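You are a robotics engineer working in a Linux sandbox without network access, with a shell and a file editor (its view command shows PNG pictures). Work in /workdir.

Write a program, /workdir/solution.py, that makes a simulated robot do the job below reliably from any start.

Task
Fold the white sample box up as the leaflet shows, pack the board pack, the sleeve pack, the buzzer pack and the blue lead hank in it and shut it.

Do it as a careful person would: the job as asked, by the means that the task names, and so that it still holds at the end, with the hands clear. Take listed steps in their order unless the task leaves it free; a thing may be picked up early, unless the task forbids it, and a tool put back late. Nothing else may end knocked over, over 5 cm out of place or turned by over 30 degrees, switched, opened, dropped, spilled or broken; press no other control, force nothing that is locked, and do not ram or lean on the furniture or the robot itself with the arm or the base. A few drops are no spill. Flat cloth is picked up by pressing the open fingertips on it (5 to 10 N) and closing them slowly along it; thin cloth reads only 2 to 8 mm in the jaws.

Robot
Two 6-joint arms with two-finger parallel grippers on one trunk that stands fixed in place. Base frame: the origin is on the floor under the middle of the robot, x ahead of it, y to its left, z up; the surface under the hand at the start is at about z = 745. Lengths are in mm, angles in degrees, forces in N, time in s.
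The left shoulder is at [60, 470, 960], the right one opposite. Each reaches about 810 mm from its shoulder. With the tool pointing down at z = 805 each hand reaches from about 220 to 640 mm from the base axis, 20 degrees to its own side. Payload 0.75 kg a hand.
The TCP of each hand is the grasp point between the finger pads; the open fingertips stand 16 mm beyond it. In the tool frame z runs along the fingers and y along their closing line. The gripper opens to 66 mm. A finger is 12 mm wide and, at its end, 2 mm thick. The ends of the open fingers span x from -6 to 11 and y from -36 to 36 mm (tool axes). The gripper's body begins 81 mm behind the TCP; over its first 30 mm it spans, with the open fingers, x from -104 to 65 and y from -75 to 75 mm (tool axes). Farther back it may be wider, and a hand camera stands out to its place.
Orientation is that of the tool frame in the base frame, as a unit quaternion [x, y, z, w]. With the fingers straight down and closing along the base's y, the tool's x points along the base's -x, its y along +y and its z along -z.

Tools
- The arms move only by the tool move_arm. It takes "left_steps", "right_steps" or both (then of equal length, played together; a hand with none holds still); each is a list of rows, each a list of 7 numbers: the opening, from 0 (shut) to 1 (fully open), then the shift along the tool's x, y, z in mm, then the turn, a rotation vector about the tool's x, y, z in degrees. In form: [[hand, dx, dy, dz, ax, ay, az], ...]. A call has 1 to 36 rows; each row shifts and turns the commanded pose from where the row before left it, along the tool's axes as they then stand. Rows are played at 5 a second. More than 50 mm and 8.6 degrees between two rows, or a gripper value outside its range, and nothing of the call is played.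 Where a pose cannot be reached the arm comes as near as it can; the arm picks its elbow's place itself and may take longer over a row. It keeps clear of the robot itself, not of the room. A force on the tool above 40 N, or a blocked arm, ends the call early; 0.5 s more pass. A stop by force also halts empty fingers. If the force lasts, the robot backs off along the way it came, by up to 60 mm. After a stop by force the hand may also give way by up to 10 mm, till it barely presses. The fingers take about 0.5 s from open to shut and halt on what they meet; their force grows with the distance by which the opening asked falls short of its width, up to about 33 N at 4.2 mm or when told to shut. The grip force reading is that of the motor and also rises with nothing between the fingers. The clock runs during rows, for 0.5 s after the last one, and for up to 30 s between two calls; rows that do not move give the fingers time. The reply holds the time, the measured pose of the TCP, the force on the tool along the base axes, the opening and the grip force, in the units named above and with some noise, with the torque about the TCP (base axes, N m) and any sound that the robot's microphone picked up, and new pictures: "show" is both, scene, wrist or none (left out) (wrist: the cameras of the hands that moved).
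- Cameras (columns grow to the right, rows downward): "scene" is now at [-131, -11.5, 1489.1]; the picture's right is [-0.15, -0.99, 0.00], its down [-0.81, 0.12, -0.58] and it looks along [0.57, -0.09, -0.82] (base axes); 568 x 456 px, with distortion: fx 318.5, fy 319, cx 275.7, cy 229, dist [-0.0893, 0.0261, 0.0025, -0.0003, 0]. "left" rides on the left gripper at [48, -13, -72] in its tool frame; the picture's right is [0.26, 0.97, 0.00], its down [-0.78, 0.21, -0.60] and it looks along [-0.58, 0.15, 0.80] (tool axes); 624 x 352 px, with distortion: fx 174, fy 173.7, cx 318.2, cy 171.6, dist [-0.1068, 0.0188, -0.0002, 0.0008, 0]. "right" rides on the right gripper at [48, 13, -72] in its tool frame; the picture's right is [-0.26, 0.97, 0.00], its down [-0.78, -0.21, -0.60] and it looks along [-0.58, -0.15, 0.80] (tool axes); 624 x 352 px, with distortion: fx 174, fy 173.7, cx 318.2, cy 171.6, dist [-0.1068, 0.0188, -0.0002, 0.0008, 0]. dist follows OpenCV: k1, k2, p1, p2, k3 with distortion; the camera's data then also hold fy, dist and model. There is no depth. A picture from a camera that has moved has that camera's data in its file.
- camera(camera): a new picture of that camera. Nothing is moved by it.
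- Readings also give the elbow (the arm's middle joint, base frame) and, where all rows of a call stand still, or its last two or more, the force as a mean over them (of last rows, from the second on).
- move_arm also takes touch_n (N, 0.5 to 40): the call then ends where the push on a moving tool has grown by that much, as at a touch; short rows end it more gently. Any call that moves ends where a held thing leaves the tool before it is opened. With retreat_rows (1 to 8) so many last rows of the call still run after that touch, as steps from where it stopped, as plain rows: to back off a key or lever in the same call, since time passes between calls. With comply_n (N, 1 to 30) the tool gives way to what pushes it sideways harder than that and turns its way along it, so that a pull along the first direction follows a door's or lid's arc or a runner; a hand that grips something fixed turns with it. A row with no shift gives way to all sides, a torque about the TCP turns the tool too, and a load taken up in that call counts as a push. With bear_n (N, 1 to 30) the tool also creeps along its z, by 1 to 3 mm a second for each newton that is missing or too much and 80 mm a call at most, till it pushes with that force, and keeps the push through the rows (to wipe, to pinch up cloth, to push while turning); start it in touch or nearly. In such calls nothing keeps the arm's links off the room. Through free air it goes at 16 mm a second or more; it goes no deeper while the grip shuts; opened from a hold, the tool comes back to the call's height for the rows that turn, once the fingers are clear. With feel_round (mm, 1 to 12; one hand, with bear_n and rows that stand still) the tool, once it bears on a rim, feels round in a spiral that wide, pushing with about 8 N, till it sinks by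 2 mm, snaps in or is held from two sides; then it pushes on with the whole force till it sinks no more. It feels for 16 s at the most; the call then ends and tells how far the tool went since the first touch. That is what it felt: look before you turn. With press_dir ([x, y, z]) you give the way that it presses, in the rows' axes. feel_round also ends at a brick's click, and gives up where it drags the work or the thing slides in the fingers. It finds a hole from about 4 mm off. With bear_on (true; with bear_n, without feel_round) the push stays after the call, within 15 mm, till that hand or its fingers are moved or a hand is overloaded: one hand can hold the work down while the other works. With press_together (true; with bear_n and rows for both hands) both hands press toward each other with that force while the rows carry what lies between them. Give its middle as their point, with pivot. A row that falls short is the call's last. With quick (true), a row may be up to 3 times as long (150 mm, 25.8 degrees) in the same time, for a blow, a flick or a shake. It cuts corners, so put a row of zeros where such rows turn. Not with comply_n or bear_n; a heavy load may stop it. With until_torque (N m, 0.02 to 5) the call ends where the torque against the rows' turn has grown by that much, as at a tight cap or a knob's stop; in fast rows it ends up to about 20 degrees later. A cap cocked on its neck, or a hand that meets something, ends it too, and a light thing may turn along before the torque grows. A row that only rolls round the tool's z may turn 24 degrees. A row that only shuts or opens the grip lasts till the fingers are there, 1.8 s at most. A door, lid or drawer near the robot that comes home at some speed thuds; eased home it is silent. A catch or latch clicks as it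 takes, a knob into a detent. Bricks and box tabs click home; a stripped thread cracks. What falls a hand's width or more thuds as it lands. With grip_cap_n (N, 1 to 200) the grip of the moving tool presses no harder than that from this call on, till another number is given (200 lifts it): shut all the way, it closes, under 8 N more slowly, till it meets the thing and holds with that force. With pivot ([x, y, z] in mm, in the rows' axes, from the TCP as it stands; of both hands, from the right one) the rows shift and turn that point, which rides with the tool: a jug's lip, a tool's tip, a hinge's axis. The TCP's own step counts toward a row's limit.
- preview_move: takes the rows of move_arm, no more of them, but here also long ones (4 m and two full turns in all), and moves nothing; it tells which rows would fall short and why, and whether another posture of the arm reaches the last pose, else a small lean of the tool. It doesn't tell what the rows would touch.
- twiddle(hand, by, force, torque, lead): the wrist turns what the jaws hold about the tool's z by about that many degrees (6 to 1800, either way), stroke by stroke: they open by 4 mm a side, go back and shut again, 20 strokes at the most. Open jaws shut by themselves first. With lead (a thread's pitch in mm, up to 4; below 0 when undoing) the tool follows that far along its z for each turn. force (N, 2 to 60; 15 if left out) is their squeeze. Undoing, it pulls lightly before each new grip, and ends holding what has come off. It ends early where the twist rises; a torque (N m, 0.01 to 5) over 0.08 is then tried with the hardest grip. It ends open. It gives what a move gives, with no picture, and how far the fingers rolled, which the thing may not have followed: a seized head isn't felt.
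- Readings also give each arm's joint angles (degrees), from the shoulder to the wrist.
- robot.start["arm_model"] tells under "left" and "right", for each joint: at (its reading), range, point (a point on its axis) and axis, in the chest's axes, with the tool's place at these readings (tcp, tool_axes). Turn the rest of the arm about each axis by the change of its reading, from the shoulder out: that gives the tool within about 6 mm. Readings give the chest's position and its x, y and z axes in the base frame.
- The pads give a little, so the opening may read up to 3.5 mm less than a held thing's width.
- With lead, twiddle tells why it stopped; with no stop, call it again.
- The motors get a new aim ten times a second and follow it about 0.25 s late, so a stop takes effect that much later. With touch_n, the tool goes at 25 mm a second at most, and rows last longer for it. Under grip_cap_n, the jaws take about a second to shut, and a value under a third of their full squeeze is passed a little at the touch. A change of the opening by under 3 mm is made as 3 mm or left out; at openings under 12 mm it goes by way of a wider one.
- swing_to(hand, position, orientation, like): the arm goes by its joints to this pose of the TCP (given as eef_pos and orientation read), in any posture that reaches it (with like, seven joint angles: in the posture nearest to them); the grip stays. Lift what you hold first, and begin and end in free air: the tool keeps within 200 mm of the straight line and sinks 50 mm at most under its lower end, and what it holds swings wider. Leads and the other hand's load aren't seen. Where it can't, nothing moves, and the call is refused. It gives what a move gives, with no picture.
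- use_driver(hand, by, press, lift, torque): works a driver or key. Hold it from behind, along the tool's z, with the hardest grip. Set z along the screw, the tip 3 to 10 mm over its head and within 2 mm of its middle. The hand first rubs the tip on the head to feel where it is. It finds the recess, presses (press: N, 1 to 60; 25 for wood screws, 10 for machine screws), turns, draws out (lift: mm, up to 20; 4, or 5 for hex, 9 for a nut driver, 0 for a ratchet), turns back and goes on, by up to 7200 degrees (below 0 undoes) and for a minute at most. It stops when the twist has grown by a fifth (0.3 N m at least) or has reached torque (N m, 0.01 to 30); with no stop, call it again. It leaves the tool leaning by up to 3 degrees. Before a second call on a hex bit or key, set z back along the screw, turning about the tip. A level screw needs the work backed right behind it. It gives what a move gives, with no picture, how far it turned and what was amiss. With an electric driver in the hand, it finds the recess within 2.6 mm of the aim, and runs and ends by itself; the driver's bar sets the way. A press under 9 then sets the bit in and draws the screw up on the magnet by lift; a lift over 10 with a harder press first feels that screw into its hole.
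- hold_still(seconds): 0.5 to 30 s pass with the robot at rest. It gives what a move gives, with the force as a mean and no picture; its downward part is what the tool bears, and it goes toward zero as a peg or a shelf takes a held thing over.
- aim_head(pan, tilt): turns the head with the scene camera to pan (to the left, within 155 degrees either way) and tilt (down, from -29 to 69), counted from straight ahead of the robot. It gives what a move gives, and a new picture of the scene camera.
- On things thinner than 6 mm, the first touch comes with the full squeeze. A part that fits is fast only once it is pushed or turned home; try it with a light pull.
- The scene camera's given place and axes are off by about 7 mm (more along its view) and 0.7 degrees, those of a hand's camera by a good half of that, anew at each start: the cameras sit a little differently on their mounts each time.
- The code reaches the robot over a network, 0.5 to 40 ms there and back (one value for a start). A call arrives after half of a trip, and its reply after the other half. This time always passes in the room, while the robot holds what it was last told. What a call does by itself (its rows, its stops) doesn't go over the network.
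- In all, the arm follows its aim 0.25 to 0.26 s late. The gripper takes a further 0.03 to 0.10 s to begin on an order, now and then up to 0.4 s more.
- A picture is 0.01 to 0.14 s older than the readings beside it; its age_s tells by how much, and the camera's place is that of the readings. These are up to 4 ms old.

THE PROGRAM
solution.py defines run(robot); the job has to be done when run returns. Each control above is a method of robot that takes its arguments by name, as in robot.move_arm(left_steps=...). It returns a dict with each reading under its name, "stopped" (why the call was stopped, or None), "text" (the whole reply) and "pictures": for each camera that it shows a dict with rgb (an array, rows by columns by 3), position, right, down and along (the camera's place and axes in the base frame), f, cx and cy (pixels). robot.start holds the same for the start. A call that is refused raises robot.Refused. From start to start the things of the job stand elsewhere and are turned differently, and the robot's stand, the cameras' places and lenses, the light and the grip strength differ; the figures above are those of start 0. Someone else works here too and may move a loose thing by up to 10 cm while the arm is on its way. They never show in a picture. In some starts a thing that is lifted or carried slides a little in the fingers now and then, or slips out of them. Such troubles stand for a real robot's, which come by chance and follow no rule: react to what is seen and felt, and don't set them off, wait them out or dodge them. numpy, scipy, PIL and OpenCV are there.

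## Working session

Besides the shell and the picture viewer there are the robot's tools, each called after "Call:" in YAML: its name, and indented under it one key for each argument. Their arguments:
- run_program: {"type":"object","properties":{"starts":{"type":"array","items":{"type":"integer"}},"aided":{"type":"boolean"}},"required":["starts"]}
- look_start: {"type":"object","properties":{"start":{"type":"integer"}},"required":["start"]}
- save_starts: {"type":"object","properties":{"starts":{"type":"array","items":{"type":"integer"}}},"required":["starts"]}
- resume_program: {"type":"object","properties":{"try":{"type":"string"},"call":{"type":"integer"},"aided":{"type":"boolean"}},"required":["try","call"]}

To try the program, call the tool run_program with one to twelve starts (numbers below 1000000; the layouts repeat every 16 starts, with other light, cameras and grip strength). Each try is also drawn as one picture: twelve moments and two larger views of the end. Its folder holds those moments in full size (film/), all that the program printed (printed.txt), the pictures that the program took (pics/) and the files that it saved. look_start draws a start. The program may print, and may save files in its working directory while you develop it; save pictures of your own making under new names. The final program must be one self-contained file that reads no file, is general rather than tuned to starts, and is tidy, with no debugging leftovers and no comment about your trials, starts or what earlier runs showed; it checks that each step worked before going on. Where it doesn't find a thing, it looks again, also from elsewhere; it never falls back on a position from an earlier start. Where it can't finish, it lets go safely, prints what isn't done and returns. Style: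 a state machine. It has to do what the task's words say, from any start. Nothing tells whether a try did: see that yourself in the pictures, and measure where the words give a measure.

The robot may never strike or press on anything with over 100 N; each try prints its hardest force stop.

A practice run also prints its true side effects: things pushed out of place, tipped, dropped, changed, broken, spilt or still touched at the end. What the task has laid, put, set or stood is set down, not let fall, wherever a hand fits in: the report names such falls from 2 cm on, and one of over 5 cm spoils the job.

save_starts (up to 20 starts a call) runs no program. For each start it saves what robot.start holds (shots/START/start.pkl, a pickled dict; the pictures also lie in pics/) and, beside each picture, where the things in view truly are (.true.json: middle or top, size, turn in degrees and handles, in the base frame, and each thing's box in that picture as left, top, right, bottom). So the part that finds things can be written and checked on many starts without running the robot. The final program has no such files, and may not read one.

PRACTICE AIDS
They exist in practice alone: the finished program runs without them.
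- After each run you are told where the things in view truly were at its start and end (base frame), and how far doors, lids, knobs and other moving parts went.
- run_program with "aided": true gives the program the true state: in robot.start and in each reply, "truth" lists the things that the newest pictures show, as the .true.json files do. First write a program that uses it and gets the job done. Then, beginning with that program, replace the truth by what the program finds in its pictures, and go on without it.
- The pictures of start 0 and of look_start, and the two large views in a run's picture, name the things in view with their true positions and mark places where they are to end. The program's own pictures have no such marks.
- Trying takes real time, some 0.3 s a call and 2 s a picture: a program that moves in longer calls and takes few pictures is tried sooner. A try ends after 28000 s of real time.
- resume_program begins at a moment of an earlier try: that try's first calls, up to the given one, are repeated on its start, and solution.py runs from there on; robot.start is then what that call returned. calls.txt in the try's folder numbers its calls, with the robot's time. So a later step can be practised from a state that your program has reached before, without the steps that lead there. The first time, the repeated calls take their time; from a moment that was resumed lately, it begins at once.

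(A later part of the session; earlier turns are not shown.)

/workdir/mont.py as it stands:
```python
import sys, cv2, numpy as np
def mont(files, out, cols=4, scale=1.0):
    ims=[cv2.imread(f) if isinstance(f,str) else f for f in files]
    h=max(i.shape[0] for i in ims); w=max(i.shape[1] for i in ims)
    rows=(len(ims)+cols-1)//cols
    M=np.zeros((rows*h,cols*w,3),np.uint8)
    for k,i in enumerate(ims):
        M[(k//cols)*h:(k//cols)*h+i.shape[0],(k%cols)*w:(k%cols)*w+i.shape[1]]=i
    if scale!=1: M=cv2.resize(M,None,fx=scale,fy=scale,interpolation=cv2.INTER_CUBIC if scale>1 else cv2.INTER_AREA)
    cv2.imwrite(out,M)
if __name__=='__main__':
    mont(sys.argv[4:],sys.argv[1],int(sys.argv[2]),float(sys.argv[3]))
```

```bash
cd /workdir; ls -la . dev src runs; cat src/a_base.py
```

```text
.:
total 52
drwxr-xr-x  9 agent agent 4096 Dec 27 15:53 .
drwxr-xr-x 22 root  root  4096 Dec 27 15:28 ..
drwxr-xr-x  3 agent agent 4096 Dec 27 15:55 dev
-rw-r--r--  1 agent agent  628 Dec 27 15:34 mont.py
drwxr-xr-x  2 agent agent 4096 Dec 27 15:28 pics
drwxr-xr-x 14 agent agent 4096 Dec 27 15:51 runs
drwxr-xr-x 18 agent agent 4096 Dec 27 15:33 shots
-rw-r--r--  1 agent agent 1180 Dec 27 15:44 show.py
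-rw-r--r--  1 agent agent  575 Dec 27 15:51 solution.py
drwxr-xr-x  2 agent agent 4096 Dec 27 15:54 src
drwxr-xr-x  3 agent agent 4096 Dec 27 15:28 start0
drwxr-xr-x  2 agent agent 4096 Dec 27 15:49 v

dev:
total 258196
drwxr-xr-x 3 agent agent      4096 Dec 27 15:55 .
drwxr-xr-x 9 agent agent      4096 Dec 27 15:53 ..
drwxr-xr-x 2 agent agent      4096 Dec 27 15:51 __pycache__
-rw-r--r-- 1 agent agent      6473 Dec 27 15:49 arm.py
-rw-r--r-- 1 agent agent      3573 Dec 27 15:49 calib.py
-rw-r--r-- 1 agent agent       466 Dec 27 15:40 cam.py
-rw-r--r-- 1 agent agent      2130 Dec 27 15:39 fit1.py
-rw-r--r-- 1 agent agent      1429 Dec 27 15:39 fit2.py
-rw-r--r-- 1 agent agent       729 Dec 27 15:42 fit3.py
-rw-r--r-- 1 agent agent      1577 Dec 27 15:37 kin.py
-rw-r--r-- 1 agent agent 264239199 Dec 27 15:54 obs.pkl
-rw-r--r-- 1 agent agent       895 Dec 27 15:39 plot.py
-rw-r--r-- 1 agent agent      1207 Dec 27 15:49 t1.py
-rw-r--r-- 1 agent agent      2040 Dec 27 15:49 t2.py
-rw-r--r-- 1 agent agent      2160 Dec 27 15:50 t3.py
-rw-r--r-- 1 agent agent      1877 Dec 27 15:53 t4.py
-rw-r--r-- 1 agent agent       837 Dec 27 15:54 t5.py
-rw-r--r-- 1 agent agent      1658 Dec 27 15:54 t6.py
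-rw-r--r-- 1 agent agent      1935 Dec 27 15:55 t7.py
-rw-r--r-- 1 agent agent     66082 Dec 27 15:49 views.pkl
-rw-r--r-- 1 agent agent       950 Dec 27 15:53 vis.py

runs:
total 56
drwxr-xr-x 14 agent agent 4096 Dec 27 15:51 .
drwxr-xr-x  9 agent agent 4096 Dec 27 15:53 ..
drwxr-xr-x  3 agent agent 4096 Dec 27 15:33 002_start1
drwxr-xr-x  4 agent agent 4096 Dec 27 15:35 003_start1
drwxr-xr-x  4 agent agent 4096 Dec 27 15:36 004_start1
drwxr-xr-x  4 agent agent 4096 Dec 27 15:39 005_start1
drwxr-xr-x  4 agent agent 4096 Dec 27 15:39 005_start2
drwxr-xr-x  4 agent agent 4096 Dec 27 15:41 006_start15
drwxr-xr-x  4 agent agent 4096 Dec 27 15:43 007_start2
drwxr-xr-x  4 agent agent 4096 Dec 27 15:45 008_start4
drwxr-xr-x  4 agent agent 4096 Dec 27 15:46 009_start4
drwxr-xr-x  4 agent agent 4096 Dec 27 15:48 010_start14
drwxr-xr-x  4 agent agent 4096 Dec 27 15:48 010_start9
drwxr-xr-x  4 agent agent 4096 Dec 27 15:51 011_start9

src:
total 24
drwxr-xr-x 2 agent agent  4096 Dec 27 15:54 .
drwxr-xr-x 9 agent agent  4096 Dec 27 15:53 ..
-rw-r--r-- 1 agent agent  3314 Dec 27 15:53 a_base.py
-rw-r--r-- 1 agent agent 11435 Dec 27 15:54 b_model.py
import numpy as np
import cv2
from scipy.ndimage import map_coordinates
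from scipy.spatial.transform import Rotation

rad, deg, norm = np.radians, np.degrees, np.linalg.norm
TABLE = 745.0


class Trouble(Exception):
    """A step did not come off."""


# ---------------------------------------------------------------- geometry

def V(*a):
    return np.array(a, float)


EX, EY, EZ = np.eye(3)


def unit(v):
    return np.asarray(v, float) / norm(v)


def turn(v):
    """Rotation matrix of a rotation vector."""
    return cv2.Rodrigues(np.asarray(v, float))[0]


def rotvec(R):
    return Rotation.from_matrix(R).as_rotvec()


def ry(a):
    c, s = np.cos(a), np.sin(a)
    return np.array([[c, 0, s], [0, 1, 0], [-s, 0, c]])


def rz(a):
    c, s = np.cos(a), np.sin(a)
    return np.array([[c, -s, 0], [s, c, 0], [0, 0, 1]])


def wrap(a):
    return (a + np.pi) % (2 * np.pi) - np.pi


def tool(z, x=None, y=None):
    """Tool axes with the fingers along z and the x or y axis as near as may be to the one given."""
    z = unit(z)
    x = unit(np.cross(y, z)) if x is None else unit(x - z * (z @ x))
    return np.c_[x, np.cross(z, x), z]


DOWN = tool(-EZ, x=-EX)

# ---------------------------------------------------------------- arm kinematics

SIDE = {'left': 1, 'right': -1}
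UPPER, CRANK, FORE, HAND = np.hypot(300, 60), np.arctan2(60, 300), 300.0, 199.7
LOW = rad([-173, -102, 6, -172, -103, -172])
HIGH = rad([173, 68, 170, 172, 124, 172])


def shoulder(hand):
    return V(60, 470 * SIDE[hand], 960)


def chain(hand, q):
    """TCP, tool axes, and a point and the direction of each joint's axis."""
    s, o = SIDE[hand], shoulder(hand)
    R0 = rz(-s * q[0])
    elbow = o + (R0 @ ry(q[1] + CRANK))[:, 2] * UPPER
    R1 = R0 @ ry(q[1] + q[2])
    wrist = elbow + R1[:, 2] * FORE
    R2 = R1 @ rz(-s * q[3])
    R = R2 @ ry(q[4]) @ rz(-s * q[5])
    points = np.array([o, o, elbow, wrist, wrist, wrist])
    axes = np.array([-s * EZ, R0[:, 1], R0[:, 1], -s * R1[:, 2], R2[:, 1], -s * R[:, 2]])
    return wrist + R[:, 2] * HAND, R, points, axes


def forward(hand, q):
    return chain(hand, q)[:2]


def inverse(hand, p, R, near):
    """The joint angles nearest to `near` for a pose, or None if it is too far off."""
    s = SIDE[hand]
    w = p - R[:, 2] * HAND - shoulder(hand)
    r = np.hypot(w[0], w[1])
    d = np.hypot(r, w[2])
    if not 50 < d < UPPER + FORE - 0.5:
        return None
    az, slope = np.arctan2(w[1], w[0]), np.arctan2(r, w[2])
    q1 = slope - np.arccos((UPPER ** 2 + d * d - FORE ** 2) / (2 * UPPER * d)) - CRANK
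    q2 = slope + np.arccos((FORE ** 2 + d * d - UPPER ** 2) / (2 * FORE * d)) - q1
    M = (rz(az) @ ry(q1 + q2)).T @ R
    q4 = np.arccos(np.clip(M[2, 2], -1, 1))
    q3, q5 = np.arctan2(M[1, 2], M[0, 2]), np.arctan2(M[2, 1], -M[2, 0])
    both = [V(-s * az, q1, q2, wrap(-s * q3 + k * np.pi), (1 - 2 * k) * q4, wrap(-s * q5 + k * np.pi))
            for k in (0, 1)]
    return min(both, key=lambda q: np.abs(q - near).sum())


def read_joints(reply, hand):
    q = rad(np.delete(np.array(reply[hand + '_joint angles'], float), 2))
    R = Rotation.from_quat(reply[hand + '_orientation']).as_matrix()
    finer = inverse(hand, V(*reply[hand + '_eef_pos']), R, q)
    return finer if finer is not None and np.abs(finer - q).max() < rad(0.3) else q
```

```bash
cd /workdir; cat src/b_model.py; cat dev/arm.py; cat dev/vis.py; cat solution.py; cat show.py
```

```text
# ---------------------------------------------------------------- the box

CARD = 3.0


def both_halves(half):
    half = np.array(half, float)
    return np.r_[half, half[::-1] * [-1, 1]]


def make_panels():
    """name: (parent, point of the crease, its axis, outline), on the flat blank.

    The blank's origin is the middle of its floor, its x points to the right side, its y to the lid.
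    """
    panels = {
        'floor': (None, None, None, both_halves([(86.5, -79), (86.5, 79)])),
        'front': ('floor', (0, -79), -EX, both_halves([(88, -130.2), (88, -79)])),
        'top': ('front', (0, -130.2), -EX, both_halves([(84.2, -136.9), (84.2, -130.2)])),
        'inner': ('top', (0, -136.9), -EX, both_halves(
            [(30, -187.5), (31, -190.5), (64, -190.5), (65, -187.5), (81.5, -187.5), (84.2, -136.9)])),
        'back': ('floor', (0, 79), EX, both_halves([(88, 79), (88, 130.2)])),
        'lid': ('back', (0, 130.2), EX, both_halves([(82, 130.2), (82, 279)])),
        'flap': ('lid', (0, 279), EX, both_halves([(78, 279), (61.8, 319)])),
    }
    side = np.array([(86.5, -75.8), (138, -75.8), (138, 75.8), (86.5, 75.8)])
    ear = np.array([(90, 75.8), (136, 75.8), (136, 114), (126, 134.3), (90, 134.3)])
    wing = np.array([(82, 136), (96, 148), (109, 165), (121.6, 188), (121.6, 257.5), (82, 273)])
    for s, name in ((1, 'right'), (-1, 'left')):
        panels[name + ' side'] = ('floor', (86.5 * s, 0), -s * EY, (side * [s, 1])[::s])
        for e, end in ((1, 'back'), (-1, 'front')):
            panels[f'{name} {end} ear'] = (name + ' side', (0, 75.8 * e), e * EX, (ear * [s, e])[::s * e])
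        panels[name + ' wing'] = ('lid', (82 * s, 0), -s * EY, (wing * [s, 1])[::s])
    return panels


PANELS = make_panels()
CREASES = [name for name in PANELS if name != 'floor']


def outline_points(step=4.0):
    """Points along all panels' outlines: panel number, place, and the way the outline runs there."""
    rows = []
    for k, panel in enumerate(PANELS.values()):
        for a, b in zip(panel[3], np.roll(panel[3], -1, 0)):
            n = max(1, int(norm(b - a) / step))
            rows += [(k, *(a + (b - a) * (i + 0.5) / n), *unit(b - a), norm(b - a)) for i in range(n)]
    rows = np.array(rows)
    zero = np.zeros(len(rows))
    return rows[:, 0].astype(int), np.c_[rows[:, 1:3], zero], np.c_[rows[:, 3:5], zero], rows[:, 5] > 6


RIM_PANEL, RIM, RIM_WAY, RIM_LONG = outline_points()


def panel_frames(place, angles):
    """For each panel the (R, t) that takes its middle plane from the flat blank into the base frame."""
    R = turn(V(place[4], place[5], 0)) @ rz(place[2])
    frames = {'floor': (R, V(place[0], place[1], TABLE + CARD / 2 + place[3]))}
    for name, angle in zip(CREASES, angles):
        parent, point, axis, _ = PANELS[name]
        R, t = frames[parent]
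        Q, c = turn(axis * angle), V(*point, 0)
        frames[name] = (R @ Q, t + R @ (c - Q @ c))
    return frames


# ---------------------------------------------------------------- pictures

class View:
    """A picture, with the camera's pose as the robot reads it."""

    def __init__(self, name, picture, q=None):
        self.name, self.q = name, q
        self.rgb = np.asarray(picture['rgb'])
        self.height, self.width = self.rgb.shape[:2]
        self.place = V(*picture['position'])
        u, _, vt = np.linalg.svd(np.c_[picture['right'], picture['down'], picture['along']])
        self.axes = u @ vt
        self.focal = V(picture['f'], picture.get('fy', picture['f']))
        self.centre = V(picture['cx'], picture['cy'])
        self.dist = V(*picture.get('dist', np.zeros(5)))
        smooth = cv2.GaussianBlur(self.rgb.astype(np.float32), (0, 0), 0.7)
        flat = smooth.reshape(-1, 3)
        blue = flat[:, 2]
        self.image = smooth / np.maximum(np.median(flat[blue >= np.percentile(blue, 98)], 0), 1)

    def project(self, pose, points):
        c = (points - pose[0]) @ pose[1]
        z = np.maximum(c[..., 2], 0.3 * np.hypot(c[..., 0], c[..., 1]) + 1e-6)
        x, y = c[..., 0] / z, c[..., 1] / z
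        k1, k2, p1, p2, k3 = self.dist
        r2 = x * x + y * y
        g = 1 + r2 * (k1 + r2 * (k2 + r2 * k3))
        u = x * g + 2 * p1 * x * y + p2 * (r2 + 2 * x * x)
        v = y * g + p1 * (r2 + 2 * y * y) + 2 * p2 * x * y
        return np.stack([u, v], -1) * self.focal + self.centre

    def holds(self, uv, margin=3):
        return ((uv[..., 0] > margin) & (uv[..., 0] < self.width - 1 - margin)
                & (uv[..., 1] > margin) & (uv[..., 1] < self.height - 1 - margin))

    def colours(self, uv):
        return np.stack([map_coordinates(self.image[..., k], [uv[..., 1], uv[..., 0]], order=1, mode='nearest')
                         for k in range(3)], -1)


def brownness(c):
    return (c[..., 0] - c[..., 2]) / (c[..., 0] + c[..., 2] + 0.03)


# ---------------------------------------------------------------- what is known of arms, cameras and box

class Belief:
    """A Gaussian over the joints' reading errors, the cameras' mounts, the box's place and its creases.

    It is refined by fitting the box's outline to pictures.
    """

    def __init__(self):
        spreads = {'box': [30, 30, rad(10), 0.3, 1e-4, 1e-4], 'creases': [1e-4] * len(CREASES),
                   'scene mount': [6] * 3 + [rad(0.7)] * 3, 'scene glare': [0.3],
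                   'jitter': [0.4] * 3 + [rad(0.1)] * 3}
        for hand in SIDE:
            spreads[hand + ' joints'] = rad([1, 0.6, 0.6, 3, 1.5, 2])
            spreads[hand + ' mount'] = [3.5] * 3 + [rad(0.35)] * 3
            spreads[hand + ' glare'] = [0.3]
        self.at, n = {}, 0
        for key, s in spreads.items():
            self.at[key] = np.arange(n, n + len(s))
            n += len(s)
        self.spreads = spreads
        self.x = np.zeros(n)
        self.cov = np.diag(np.concatenate(list(spreads.values())) ** 2)

    def __getitem__(self, key):
        return self.x[self.at[key]]

    def suppose(self, index, value, spread):
        """Forget some entries and start them anew."""
        self.x[index] = value
        self.cov[index, :] = self.cov[:, index] = 0
        self.cov[index, index] = np.square(spread)

    def crease(self, name):
        return self.at['creases'][CREASES.index(name)]

    def angle(self, name):
        return deg(self.x[self.crease(name)])

    def frames(self, x=None):
        x = self.x if x is None else x
        return panel_frames(x[self.at['box']], x[self.at['creases']])

    def camera(self, view, x=None):
        """Where a view's camera truly was."""
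        x = self.x if x is None else x
        p, R = view.place, view.axes
        if view.q is not None:
            p0, R0 = forward(view.name, view.q)
            p1, R1 = forward(view.name, view.q + x[self.at[view.name + ' joints']])
            p, R = p1 + R1 @ R0.T @ (p - p0), R1 @ R0.T @ R
        m = x[self.at[view.name + ' mount']] + x[self.at['jitter']]
        return p + R @ m[:3], R @ turn(m[3:])

    def rim(self, x, faces, pick=slice(None), along=0.0):
        R, t = map(np.array, zip(*self.frames(x).values()))
        k = RIM_PANEL[pick]
        local = RIM[pick] + RIM_WAY[pick] * along + faces[k, None] * EZ * CARD / 2
        return np.einsum('nij,nj->ni', R[k], local) + t[k]

    def contour(self, view, x):
        """The outline points that lie on the box's silhouette, their pixels and outward normals."""
        pose = self.camera(view, x)
        faces = V(*[np.sign(R[:, 2] @ (pose[0] - t)) for R, t in self.frames(x).values()])
        points = self.rim(x, faces)
        uv = view.project(pose, points)
        way = view.project(pose, self.rim(x, faces, along=0.5)) - uv
        normal = np.c_[-way[:, 1], way[:, 0]] * faces[RIM_PANEL, None] / (norm(way, axis=1)[:, None] + 1e-9)
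        mask = np.zeros((view.height, view.width), np.uint8)
        for k in range(len(PANELS)):
            cv2.fillPoly(mask, [np.round(uv[RIM_PANEL == k].clip(-3000, 3000) * 8).astype(np.int32)], 1, shift=3)
        mask = cv2.morphologyEx(mask, cv2.MORPH_CLOSE, np.ones((5, 5), np.uint8))
        d = points - pose[0]
        keep = RIM_LONG & view.holds(uv) & (d @ pose[1][:, 2] > 0.42 * norm(d, axis=1))
        for out in (2.5, 5):
            probe = np.round(uv + out * normal).astype(int).clip(0, [view.width - 1, view.height - 1])
            keep &= mask[probe[:, 1], probe[:, 0]] == 0
        pick = np.flatnonzero(keep)
        return faces, pick, uv[pick], normal[pick]

    def slopes(self, view, x, free, faces, pick, normal):
        """How far each contour point moves along its normal with each free entry."""
        def pixels(y):
            return (view.project(self.camera(view, y), self.rim(y, faces, pick)) * normal).sum(1) \
                + y[self.at[view.name + ' glare'][0]]
        base, J = pixels(x), np.zeros((len(pick), len(x)))
        for i in free:
            y = x.copy()
            y[i] += 1e-4
            J[:, i] = (pixels(y) - base) / 1e-4
        return J

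    @staticmethod
    def find_edges(view, uv, normal, reach):
        """Along each normal, how far off the step from card to table lies, and whether there is one."""
        s = np.arange(-reach - 3.5, reach + 3.6, 0.5)
        c = view.colours(uv[:, None] + s[None, :, None] * normal[:, None])
        white, brown = c[..., 2] - 0.45 * c[..., 0], brownness(c)
        step = white[:, 5:-9] - white[:, 9:-5]
        inside, outside = slice(0, -14), slice(14, None)
        fits = ((brown[:, outside] > 0.14) & (brown[:, outside] - brown[:, inside] > 0.1)
                & (np.abs(brown[:, inside]) < 0.16) & (c[:, inside, 1] > 0.33))
        score = step * fits / (1 + (s[7:-7] / (reach + 1)) ** 2)
        i, k = np.arange(len(uv)), score.argmax(1).clip(1, step.shape[1] - 2)
        a, b, d = step[i, k - 1], step[i, k], step[i, k + 1]
        found = (score[i, k] > 0.04) & (b >= a) & (b >= d)
        return s[k + 7] + 0.25 * (a - d) / np.minimum(a - 2 * b + d, -1e-9), found

    def fit(self, view, start=None, reaches=(16, 16, 8, 8, 4, 4, 2.5, 2.5)):
        """The belief after a view: (mean, covariance, contour points that fit, contour points in all)."""
        x = self.x.copy() if start is None else start.copy()
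        cov, good, pick = self.cov, 0, []
        keys = ['box', 'creases', 'jitter'] + [k for k in self.at if k.startswith(view.name)]
        free = [i for k in keys for i in self.at[k] if self.cov[i, i] > 1e-7]
        prior = np.linalg.inv(self.cov)
        for reach in reaches:
            faces, pick, uv, normal = self.contour(view, x)
            if len(pick) < 5:
                break
            off, found = self.find_edges(view, uv, normal, reach)
            off = off - x[self.at[view.name + ' glare'][0]]
            J = self.slopes(view, x, free, faces, pick, normal)
            scale, dx = max(0.5, reach / 5), np.zeros(len(x))
            for _ in range(5):
                w = found / (1 + ((off - J @ dx) / scale) ** 2) ** (2 if reach < 5 else 1) / (2 * scale) ** 2
                cov = np.linalg.inv(prior + J.T @ (J * w[:, None]))
                dx = cov @ (J.T @ (w * off) + prior @ (self.x - x))
            x = x + dx
            good = int((found & (np.abs(off - J @ dx) < 1)).sum())
        return x, cov, good, len(pick)

    def adopt(self, fit):
        self.x, self.cov = fit[0].copy(), (fit[1] + fit[1].T) / 2
        self.suppose(self.at['jitter'], 0, self.spreads['jitter'])

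import numpy as np, pickle, time
from kin import *
np.set_printoptions(precision=1,suppress=True,linewidth=200)
DOWN=np.diag([-1.,1,-1])
rad=np.radians; deg=np.degrees
def V(*a): return np.array(a,float)
def unit(v): v=np.asarray(v,float); return v/np.linalg.norm(v)
def rv(R): return Rot.from_matrix(R).as_rotvec()
def rm(v): return Rot.from_rotvec(v).as_matrix()
def pose(r,h): return np.array(r[h+'_eef_pos'],float), Rot.from_quat(r[h+'_orientation']).as_matrix()
def frame(z,y=None,x=None):
    z=unit(z)
    if y is not None: x=unit(np.cross(y,z))
    else: x=unit(np.asarray(x,float)-z*(z@x))
    return np.c_[x,np.cross(z,x),z]
SAG=rad([0,.114,.101,.124,.327,0]); F0=rad([.156,.467,.183,.136,.203,.167]); F1=rad([0,.08,.069,.175,.021,0])
def grav(h,q):
    p,R,O,A=fk(h,q,True); e,w=O[2],O[3]; t=np.zeros(6)
    for m,c,n in [(1.0,(O[0]+e)/2,2),(0.9,(e+w)/2,4),(0.9,w+R[:,2]*90,6)]:
        d=c-O[:n]; t[:n]+=9.81e-3*m*(A[:n,1]*d[:,0]-A[:n,0]*d[:,1])
    return t
def band(h,q):
    g=grav(h,q); return SAG*g, F0+F1*np.abs(g)
KP=V(70,265,227,78,37,10)
class Unreach(Exception): pass
class Arm:
    def __init__(s,h,r):
        s.h=h; s.read(r); s.grip=min(1.,r[h+'_opening']/66.); s.lean=np.zeros(6); s.push=np.zeros(3); s.tip=V(0,0,16); s.reset()
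    def read(s,r):
        s.p,s.R=pose(r,s.h); q=joints(r,s.h); q2=ik(s.h,s.p,s.R,q)
        s.q=q2 if q2 is not None and np.abs(q2-q).max()<rad(.3) else q
        s.force=np.array(r[s.h+'_contact_force']); s.opening=r[s.h+'_opening']
    def reset(s):
        s.cmd=s.command(s.q); s.goal=(s.p,s.R); s.qd=s.q.copy()
    def command(s,q):
        b,f=band(s.h,q); lean=s.lean; dq=0
        if s.push.any():
            p,R,O,A=fk(s.h,q,True); tau=np.cross(A,p+R@s.tip-O)@s.push*1e-3; dq=tau/KP
        return fk(s.h,q-b+f*lean+dq)
    def rows(s,poses):
        out=[]
        for p,R,g in poses:
            q=ik(s.h,p,R,s.qd)
            if q is None: raise Unreach(f'{s.h} {p}')
            s.lean=np.clip(s.lean+(q-s.qd)/rad(.06),-1,1); s.qd=q; s.goal=(p,R)
            c=s.command(q); p0,R0=s.cmd
            d=R0.T@(c[0]-p0); w=deg(rv(R0.T@c[1]))
            k=min(1,49.5/max(1e-9,np.linalg.norm(d)),8.5/max(1e-9,np.linalg.norm(w)))
            out.append([float(g),*map(float,d*k),*map(float,w*k)]); s.cmd=(p0+R0@d*k,R0@rm(rad(w*k))); s.grip=g
        return out
    def line(s,pts,tip=V(0,0,0),step=25,ang=5.5,start=None):
        """pts: (point,R[,grip]); the point is where `tip` (tool frame) is to go"""
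        p,R=start or s.goal; p=p+R@tip; g=s.grip; out=[]
        for w in pts:
            p1,R1=np.asarray(w[0],float),w[1]; g1=w[2] if len(w)>2 else g
            a=rv(R.T@R1); n=int(max(1,np.ceil(np.linalg.norm(p1-p)/step-1e-6),np.ceil(deg(np.linalg.norm(a))/ang-1e-6)))
            for i in range(1,n+1):
                Ri=R@rm(a*i/n); out.append((p+(p1-p)*i/n-Ri@tip,Ri,g+(g1-g)*i/n))
            p,R,g=p1,R1,g1
        return out
class Bot:
    def __init__(s,robot):
        s.robot=robot; s.r=robot.start; s.arm={h:Arm(h,s.r) for h in SIDE}; s.L,s.Rt=s.arm['left'],s.arm['right']; s.truth={}; s.n=0; s.mem={}
        if s.r['time']>0:
            import glob
            for f in sorted(glob.glob('/workdir/runs/*/states.pkl'))[::-1]:
                with open(f,'rb') as fh:
                    try:
                        while 1:
                            k,st=pickle.load(fh)
                            if abs(k[0]-s.r['time'])<.051 and np.abs(V(*k[1:])-V(*s.r['left_eef_pos'],*s.r['right_eef_pos'])).max()<.6: break
                    except EOFError: continue
                s.arm,s.truth,s.n,s.mem=st; s.L,s.Rt=s.arm['left'],s.arm['right']; print('resumed',f,s.n); break
            else: print('no state')
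        s.took(s.r)
    def save(s):
        with open('states.pkl','ab') as fh: pickle.dump(((s.t,*s.L.p,*s.Rt.p),(s.arm,s.truth,s.n,s.mem)),fh)
    def took(s,r):
        s.r=r
        if 'time' in r: s.t=r['time']
        for a in s.arm.values():
            if a.h+'_eef_pos' in r: a.read(r)
        for t in r.get('truth',[]) or []: s.truth[t['name'].replace('white sample box','').strip() or 'box']=t
        return r
    def play(s,plans,free=True,show=None,**k):
        n=max(map(len,plans.values()))
        for i in range(0,n,36):
            m=min(36,n-i); st={}
            for a,pl in plans.items():
                pl=pl+[pl[-1]]*(n-len(pl)); st[a.h+'_steps']=a.rows(pl[i:i+m])
            if show and i+m==n: k['show']=show
            r=s.took(s.robot.move_arm(**st,**k)); s.n+=1; s.save()
            for key in r:
                if 'out of reach' in key: print('  REACH',key[:5],r[key])
            if r['stopped']:
                print('  STOP',r['stopped'])
                for a in plans: a.reset()
                return r
        if free:
            for a in plans: a.reset_keep=a.goal; 
        return r
    def go(s,a,pts,tip=V(0,0,0),step=25,ang=5.5,fix=0,**k):
        r=s.play({a:a.line(pts,tip,step,ang)},**k)
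        for i in range(fix):
            if np.linalg.norm(a.p+a.R@tip-a.goal[0]-a.goal[1]@tip)<1.2 and deg(np.linalg.norm(rv(a.R.T@a.goal[1])))<.7: break
            g=a.goal; a.reset(); r=s.play({a:[(g[0],g[1],a.grip)]})
        return r
    def rep(s,a,msg='',tip=V(0,0,0)):
        print(f'[{s.n}] {msg} {a.h} tip',a.p+a.R@tip,'err',a.p+a.R@tip-a.goal[0]-a.goal[1]@tip,deg(rv(a.R@a.goal[1].T)),'F',a.force,'o',a.opening,s.r.get('sound',''))
    def state(s):
        b=s.truth.get('box',{})
        print('     box',b.get('centre'),b.get('yaw'),b.get('tilt'),{''.join(w[0] for w in k.split()):t['now'] for k,t in s.truth.items() if abs(t.get('now',0))>.5})
    def pic(s,c):
        r=s.took(s.robot.camera(camera=c)); s.n+=1; s.save(); return r['pictures'][c]
    def boxframe(s):
        T=s.truth; d=V(*T['back wall']['pivot'])-V(*T['front wall']['pivot']); y=np.arctan2(d[1],d[0])-np.pi/2
        c=V(*T['box']['centre']); c[2]=745
        return c,rz(y)
    def touch(s,a,tip,d=V(0,0,-1),far=50,step=6,lag=3.5,force=2):
        a.tip=tip; p=a.goal[0]+a.goal[1]@tip; R=a.goal[1]; e0=(p-a.p-a.R@tip)@d
        for k in range(1,int(far/step)+1):
            s.go(a,[(p+d*step*k,R)],tip,step=3)
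            e=(p+d*step*k-a.p-a.R@tip)@d
            if e>lag+max(0,e0):
                hit=p+d*(step*k-e); a.push=d*force; a.qd=ik(a.h,hit-R@tip,R,a.q); s.play({a:[(hit-R@tip,R,a.grip)]}); return hit
        print('no touch'); return None
    def press(s,a,f):
        a.push=np.asarray(f,float); s.play({a:[(*a.goal,a.grip)]})
import sys,pickle,glob,json,os
sys.path.insert(0,'/workdir/dev'); sys.path.insert(0,'/workdir')
for f in ('a_base','b_model'): exec(compile(open(f'/workdir/src/{f}.py').read(),f,'exec'))
from mont import mont
np.set_printoptions(precision=2,suppress=True,linewidth=200)
def loadview(f,q=None):
    c=json.load(open(f[:-3]+'json')); c['rgb']=cv2.imread(f)[...,::-1].copy(); return View(f.split('_')[-1][:-4],c,q)
def overlay(b,v,x=None,sc=2,full=False):
    x=b.x if x is None else x
    im=cv2.resize(v.rgb[...,::-1],None,fx=sc,fy=sc,interpolation=cv2.INTER_CUBIC)
    faces,pick,uv,n=b.contour(v,x)
    P=lambda p:tuple(int(round(a*sc+(sc-1)/2)) for a in p)
    if full:
        for p in v.project(b.camera(v,x),b.rim(x,faces)): cv2.circle(im,P(p),0,(255,0,0),-1)
    if len(pick):
        off,found=b.find_edges(v,uv,n,2.5)
        for p,o,f in zip(uv,off,found): cv2.circle(im,P(p),1,(0,200,0) if f and abs(o)<1.2 else (0,0,255),-1)
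    return im
import sys; sys.path.insert(0,'/workdir/dev')
from arm import *
def run(robot):
    B=Bot(robot); L,R=B.L,B.Rt; log=[]
    B.go(L,[(V(380,200,900),DOWN,1)])
    RR=frame(V(0,1,-.25),x=V(0,0,1))
    RR=frame(V(.3,1,-.3),x=V(0,0,-1))
    B.go(R,[(V(330,-100,1000),RR,1),(V(345,-10,990),RR,1)],fix=1); B.rep(R)
    for a,g in ((0,1),(-45,1),(-90,1),(-90,0),(90,0),(180-45,1)):
        B.go(L,[(V(390,130,880),rz(rad(a)/2)@DOWN,g),(V(390,130,880),rz(rad(a))@DOWN,g)],fix=1); B.rep(L); c=B.pic('right'); log.append((c,L.p,L.R,L.opening))
    pickle.dump(log,open('log.pkl','wb'))
import sys,glob,cv2,numpy as np,os
from mont import mont
# show.py run [cols] [scale] [filter...]   ; crop hand cams to the middle with CROP env
d=sorted(glob.glob(f'runs/{sys.argv[1]}*'))[-1] if not os.path.isdir(sys.argv[1]) else sys.argv[1]
cols=int(sys.argv[2]); sc=float(sys.argv[3]); sel=sys.argv[4:]
fs=[f for f in sorted(glob.glob(d+'/pics/*.png')) if not os.path.basename(f).startswith('000')]
if sel:
    if sel[0].startswith('-') : fs=fs[int(sel[0]):]
    elif ':' in sel[0]: a,b=sel[0].split(':'); fs=fs[int(a or 0):int(b) if b else None]
    else: fs=[f for f in fs if any(s in os.path.basename(f) for s in sel)]
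ims=[]
for f in fs:
    im=cv2.imread(f)
    if 'scene' in f:
        x0,y0,w=map(int,os.environ.get('SC','110,90,312').split(',')); h=int(w*352/624)
        im=cv2.resize(im[y0:y0+h,x0:x0+w],(624,352),interpolation=cv2.INTER_CUBIC)
    elif 'CROP' in os.environ:
        x0,y0,w=map(int,os.environ['CROP'].split(',')); h=int(w*352/624)
        im=cv2.resize(im[y0:y0+h,x0:x0+w],(624,352),interpolation=cv2.INTER_CUBIC)
    cv2.putText(im,os.path.basename(f)[:-4],(4,345),0,.7,(0,255,255),2); ims.append(im)
mont(ims,'v/a.png',cols,sc); print(d,len(fs))
```

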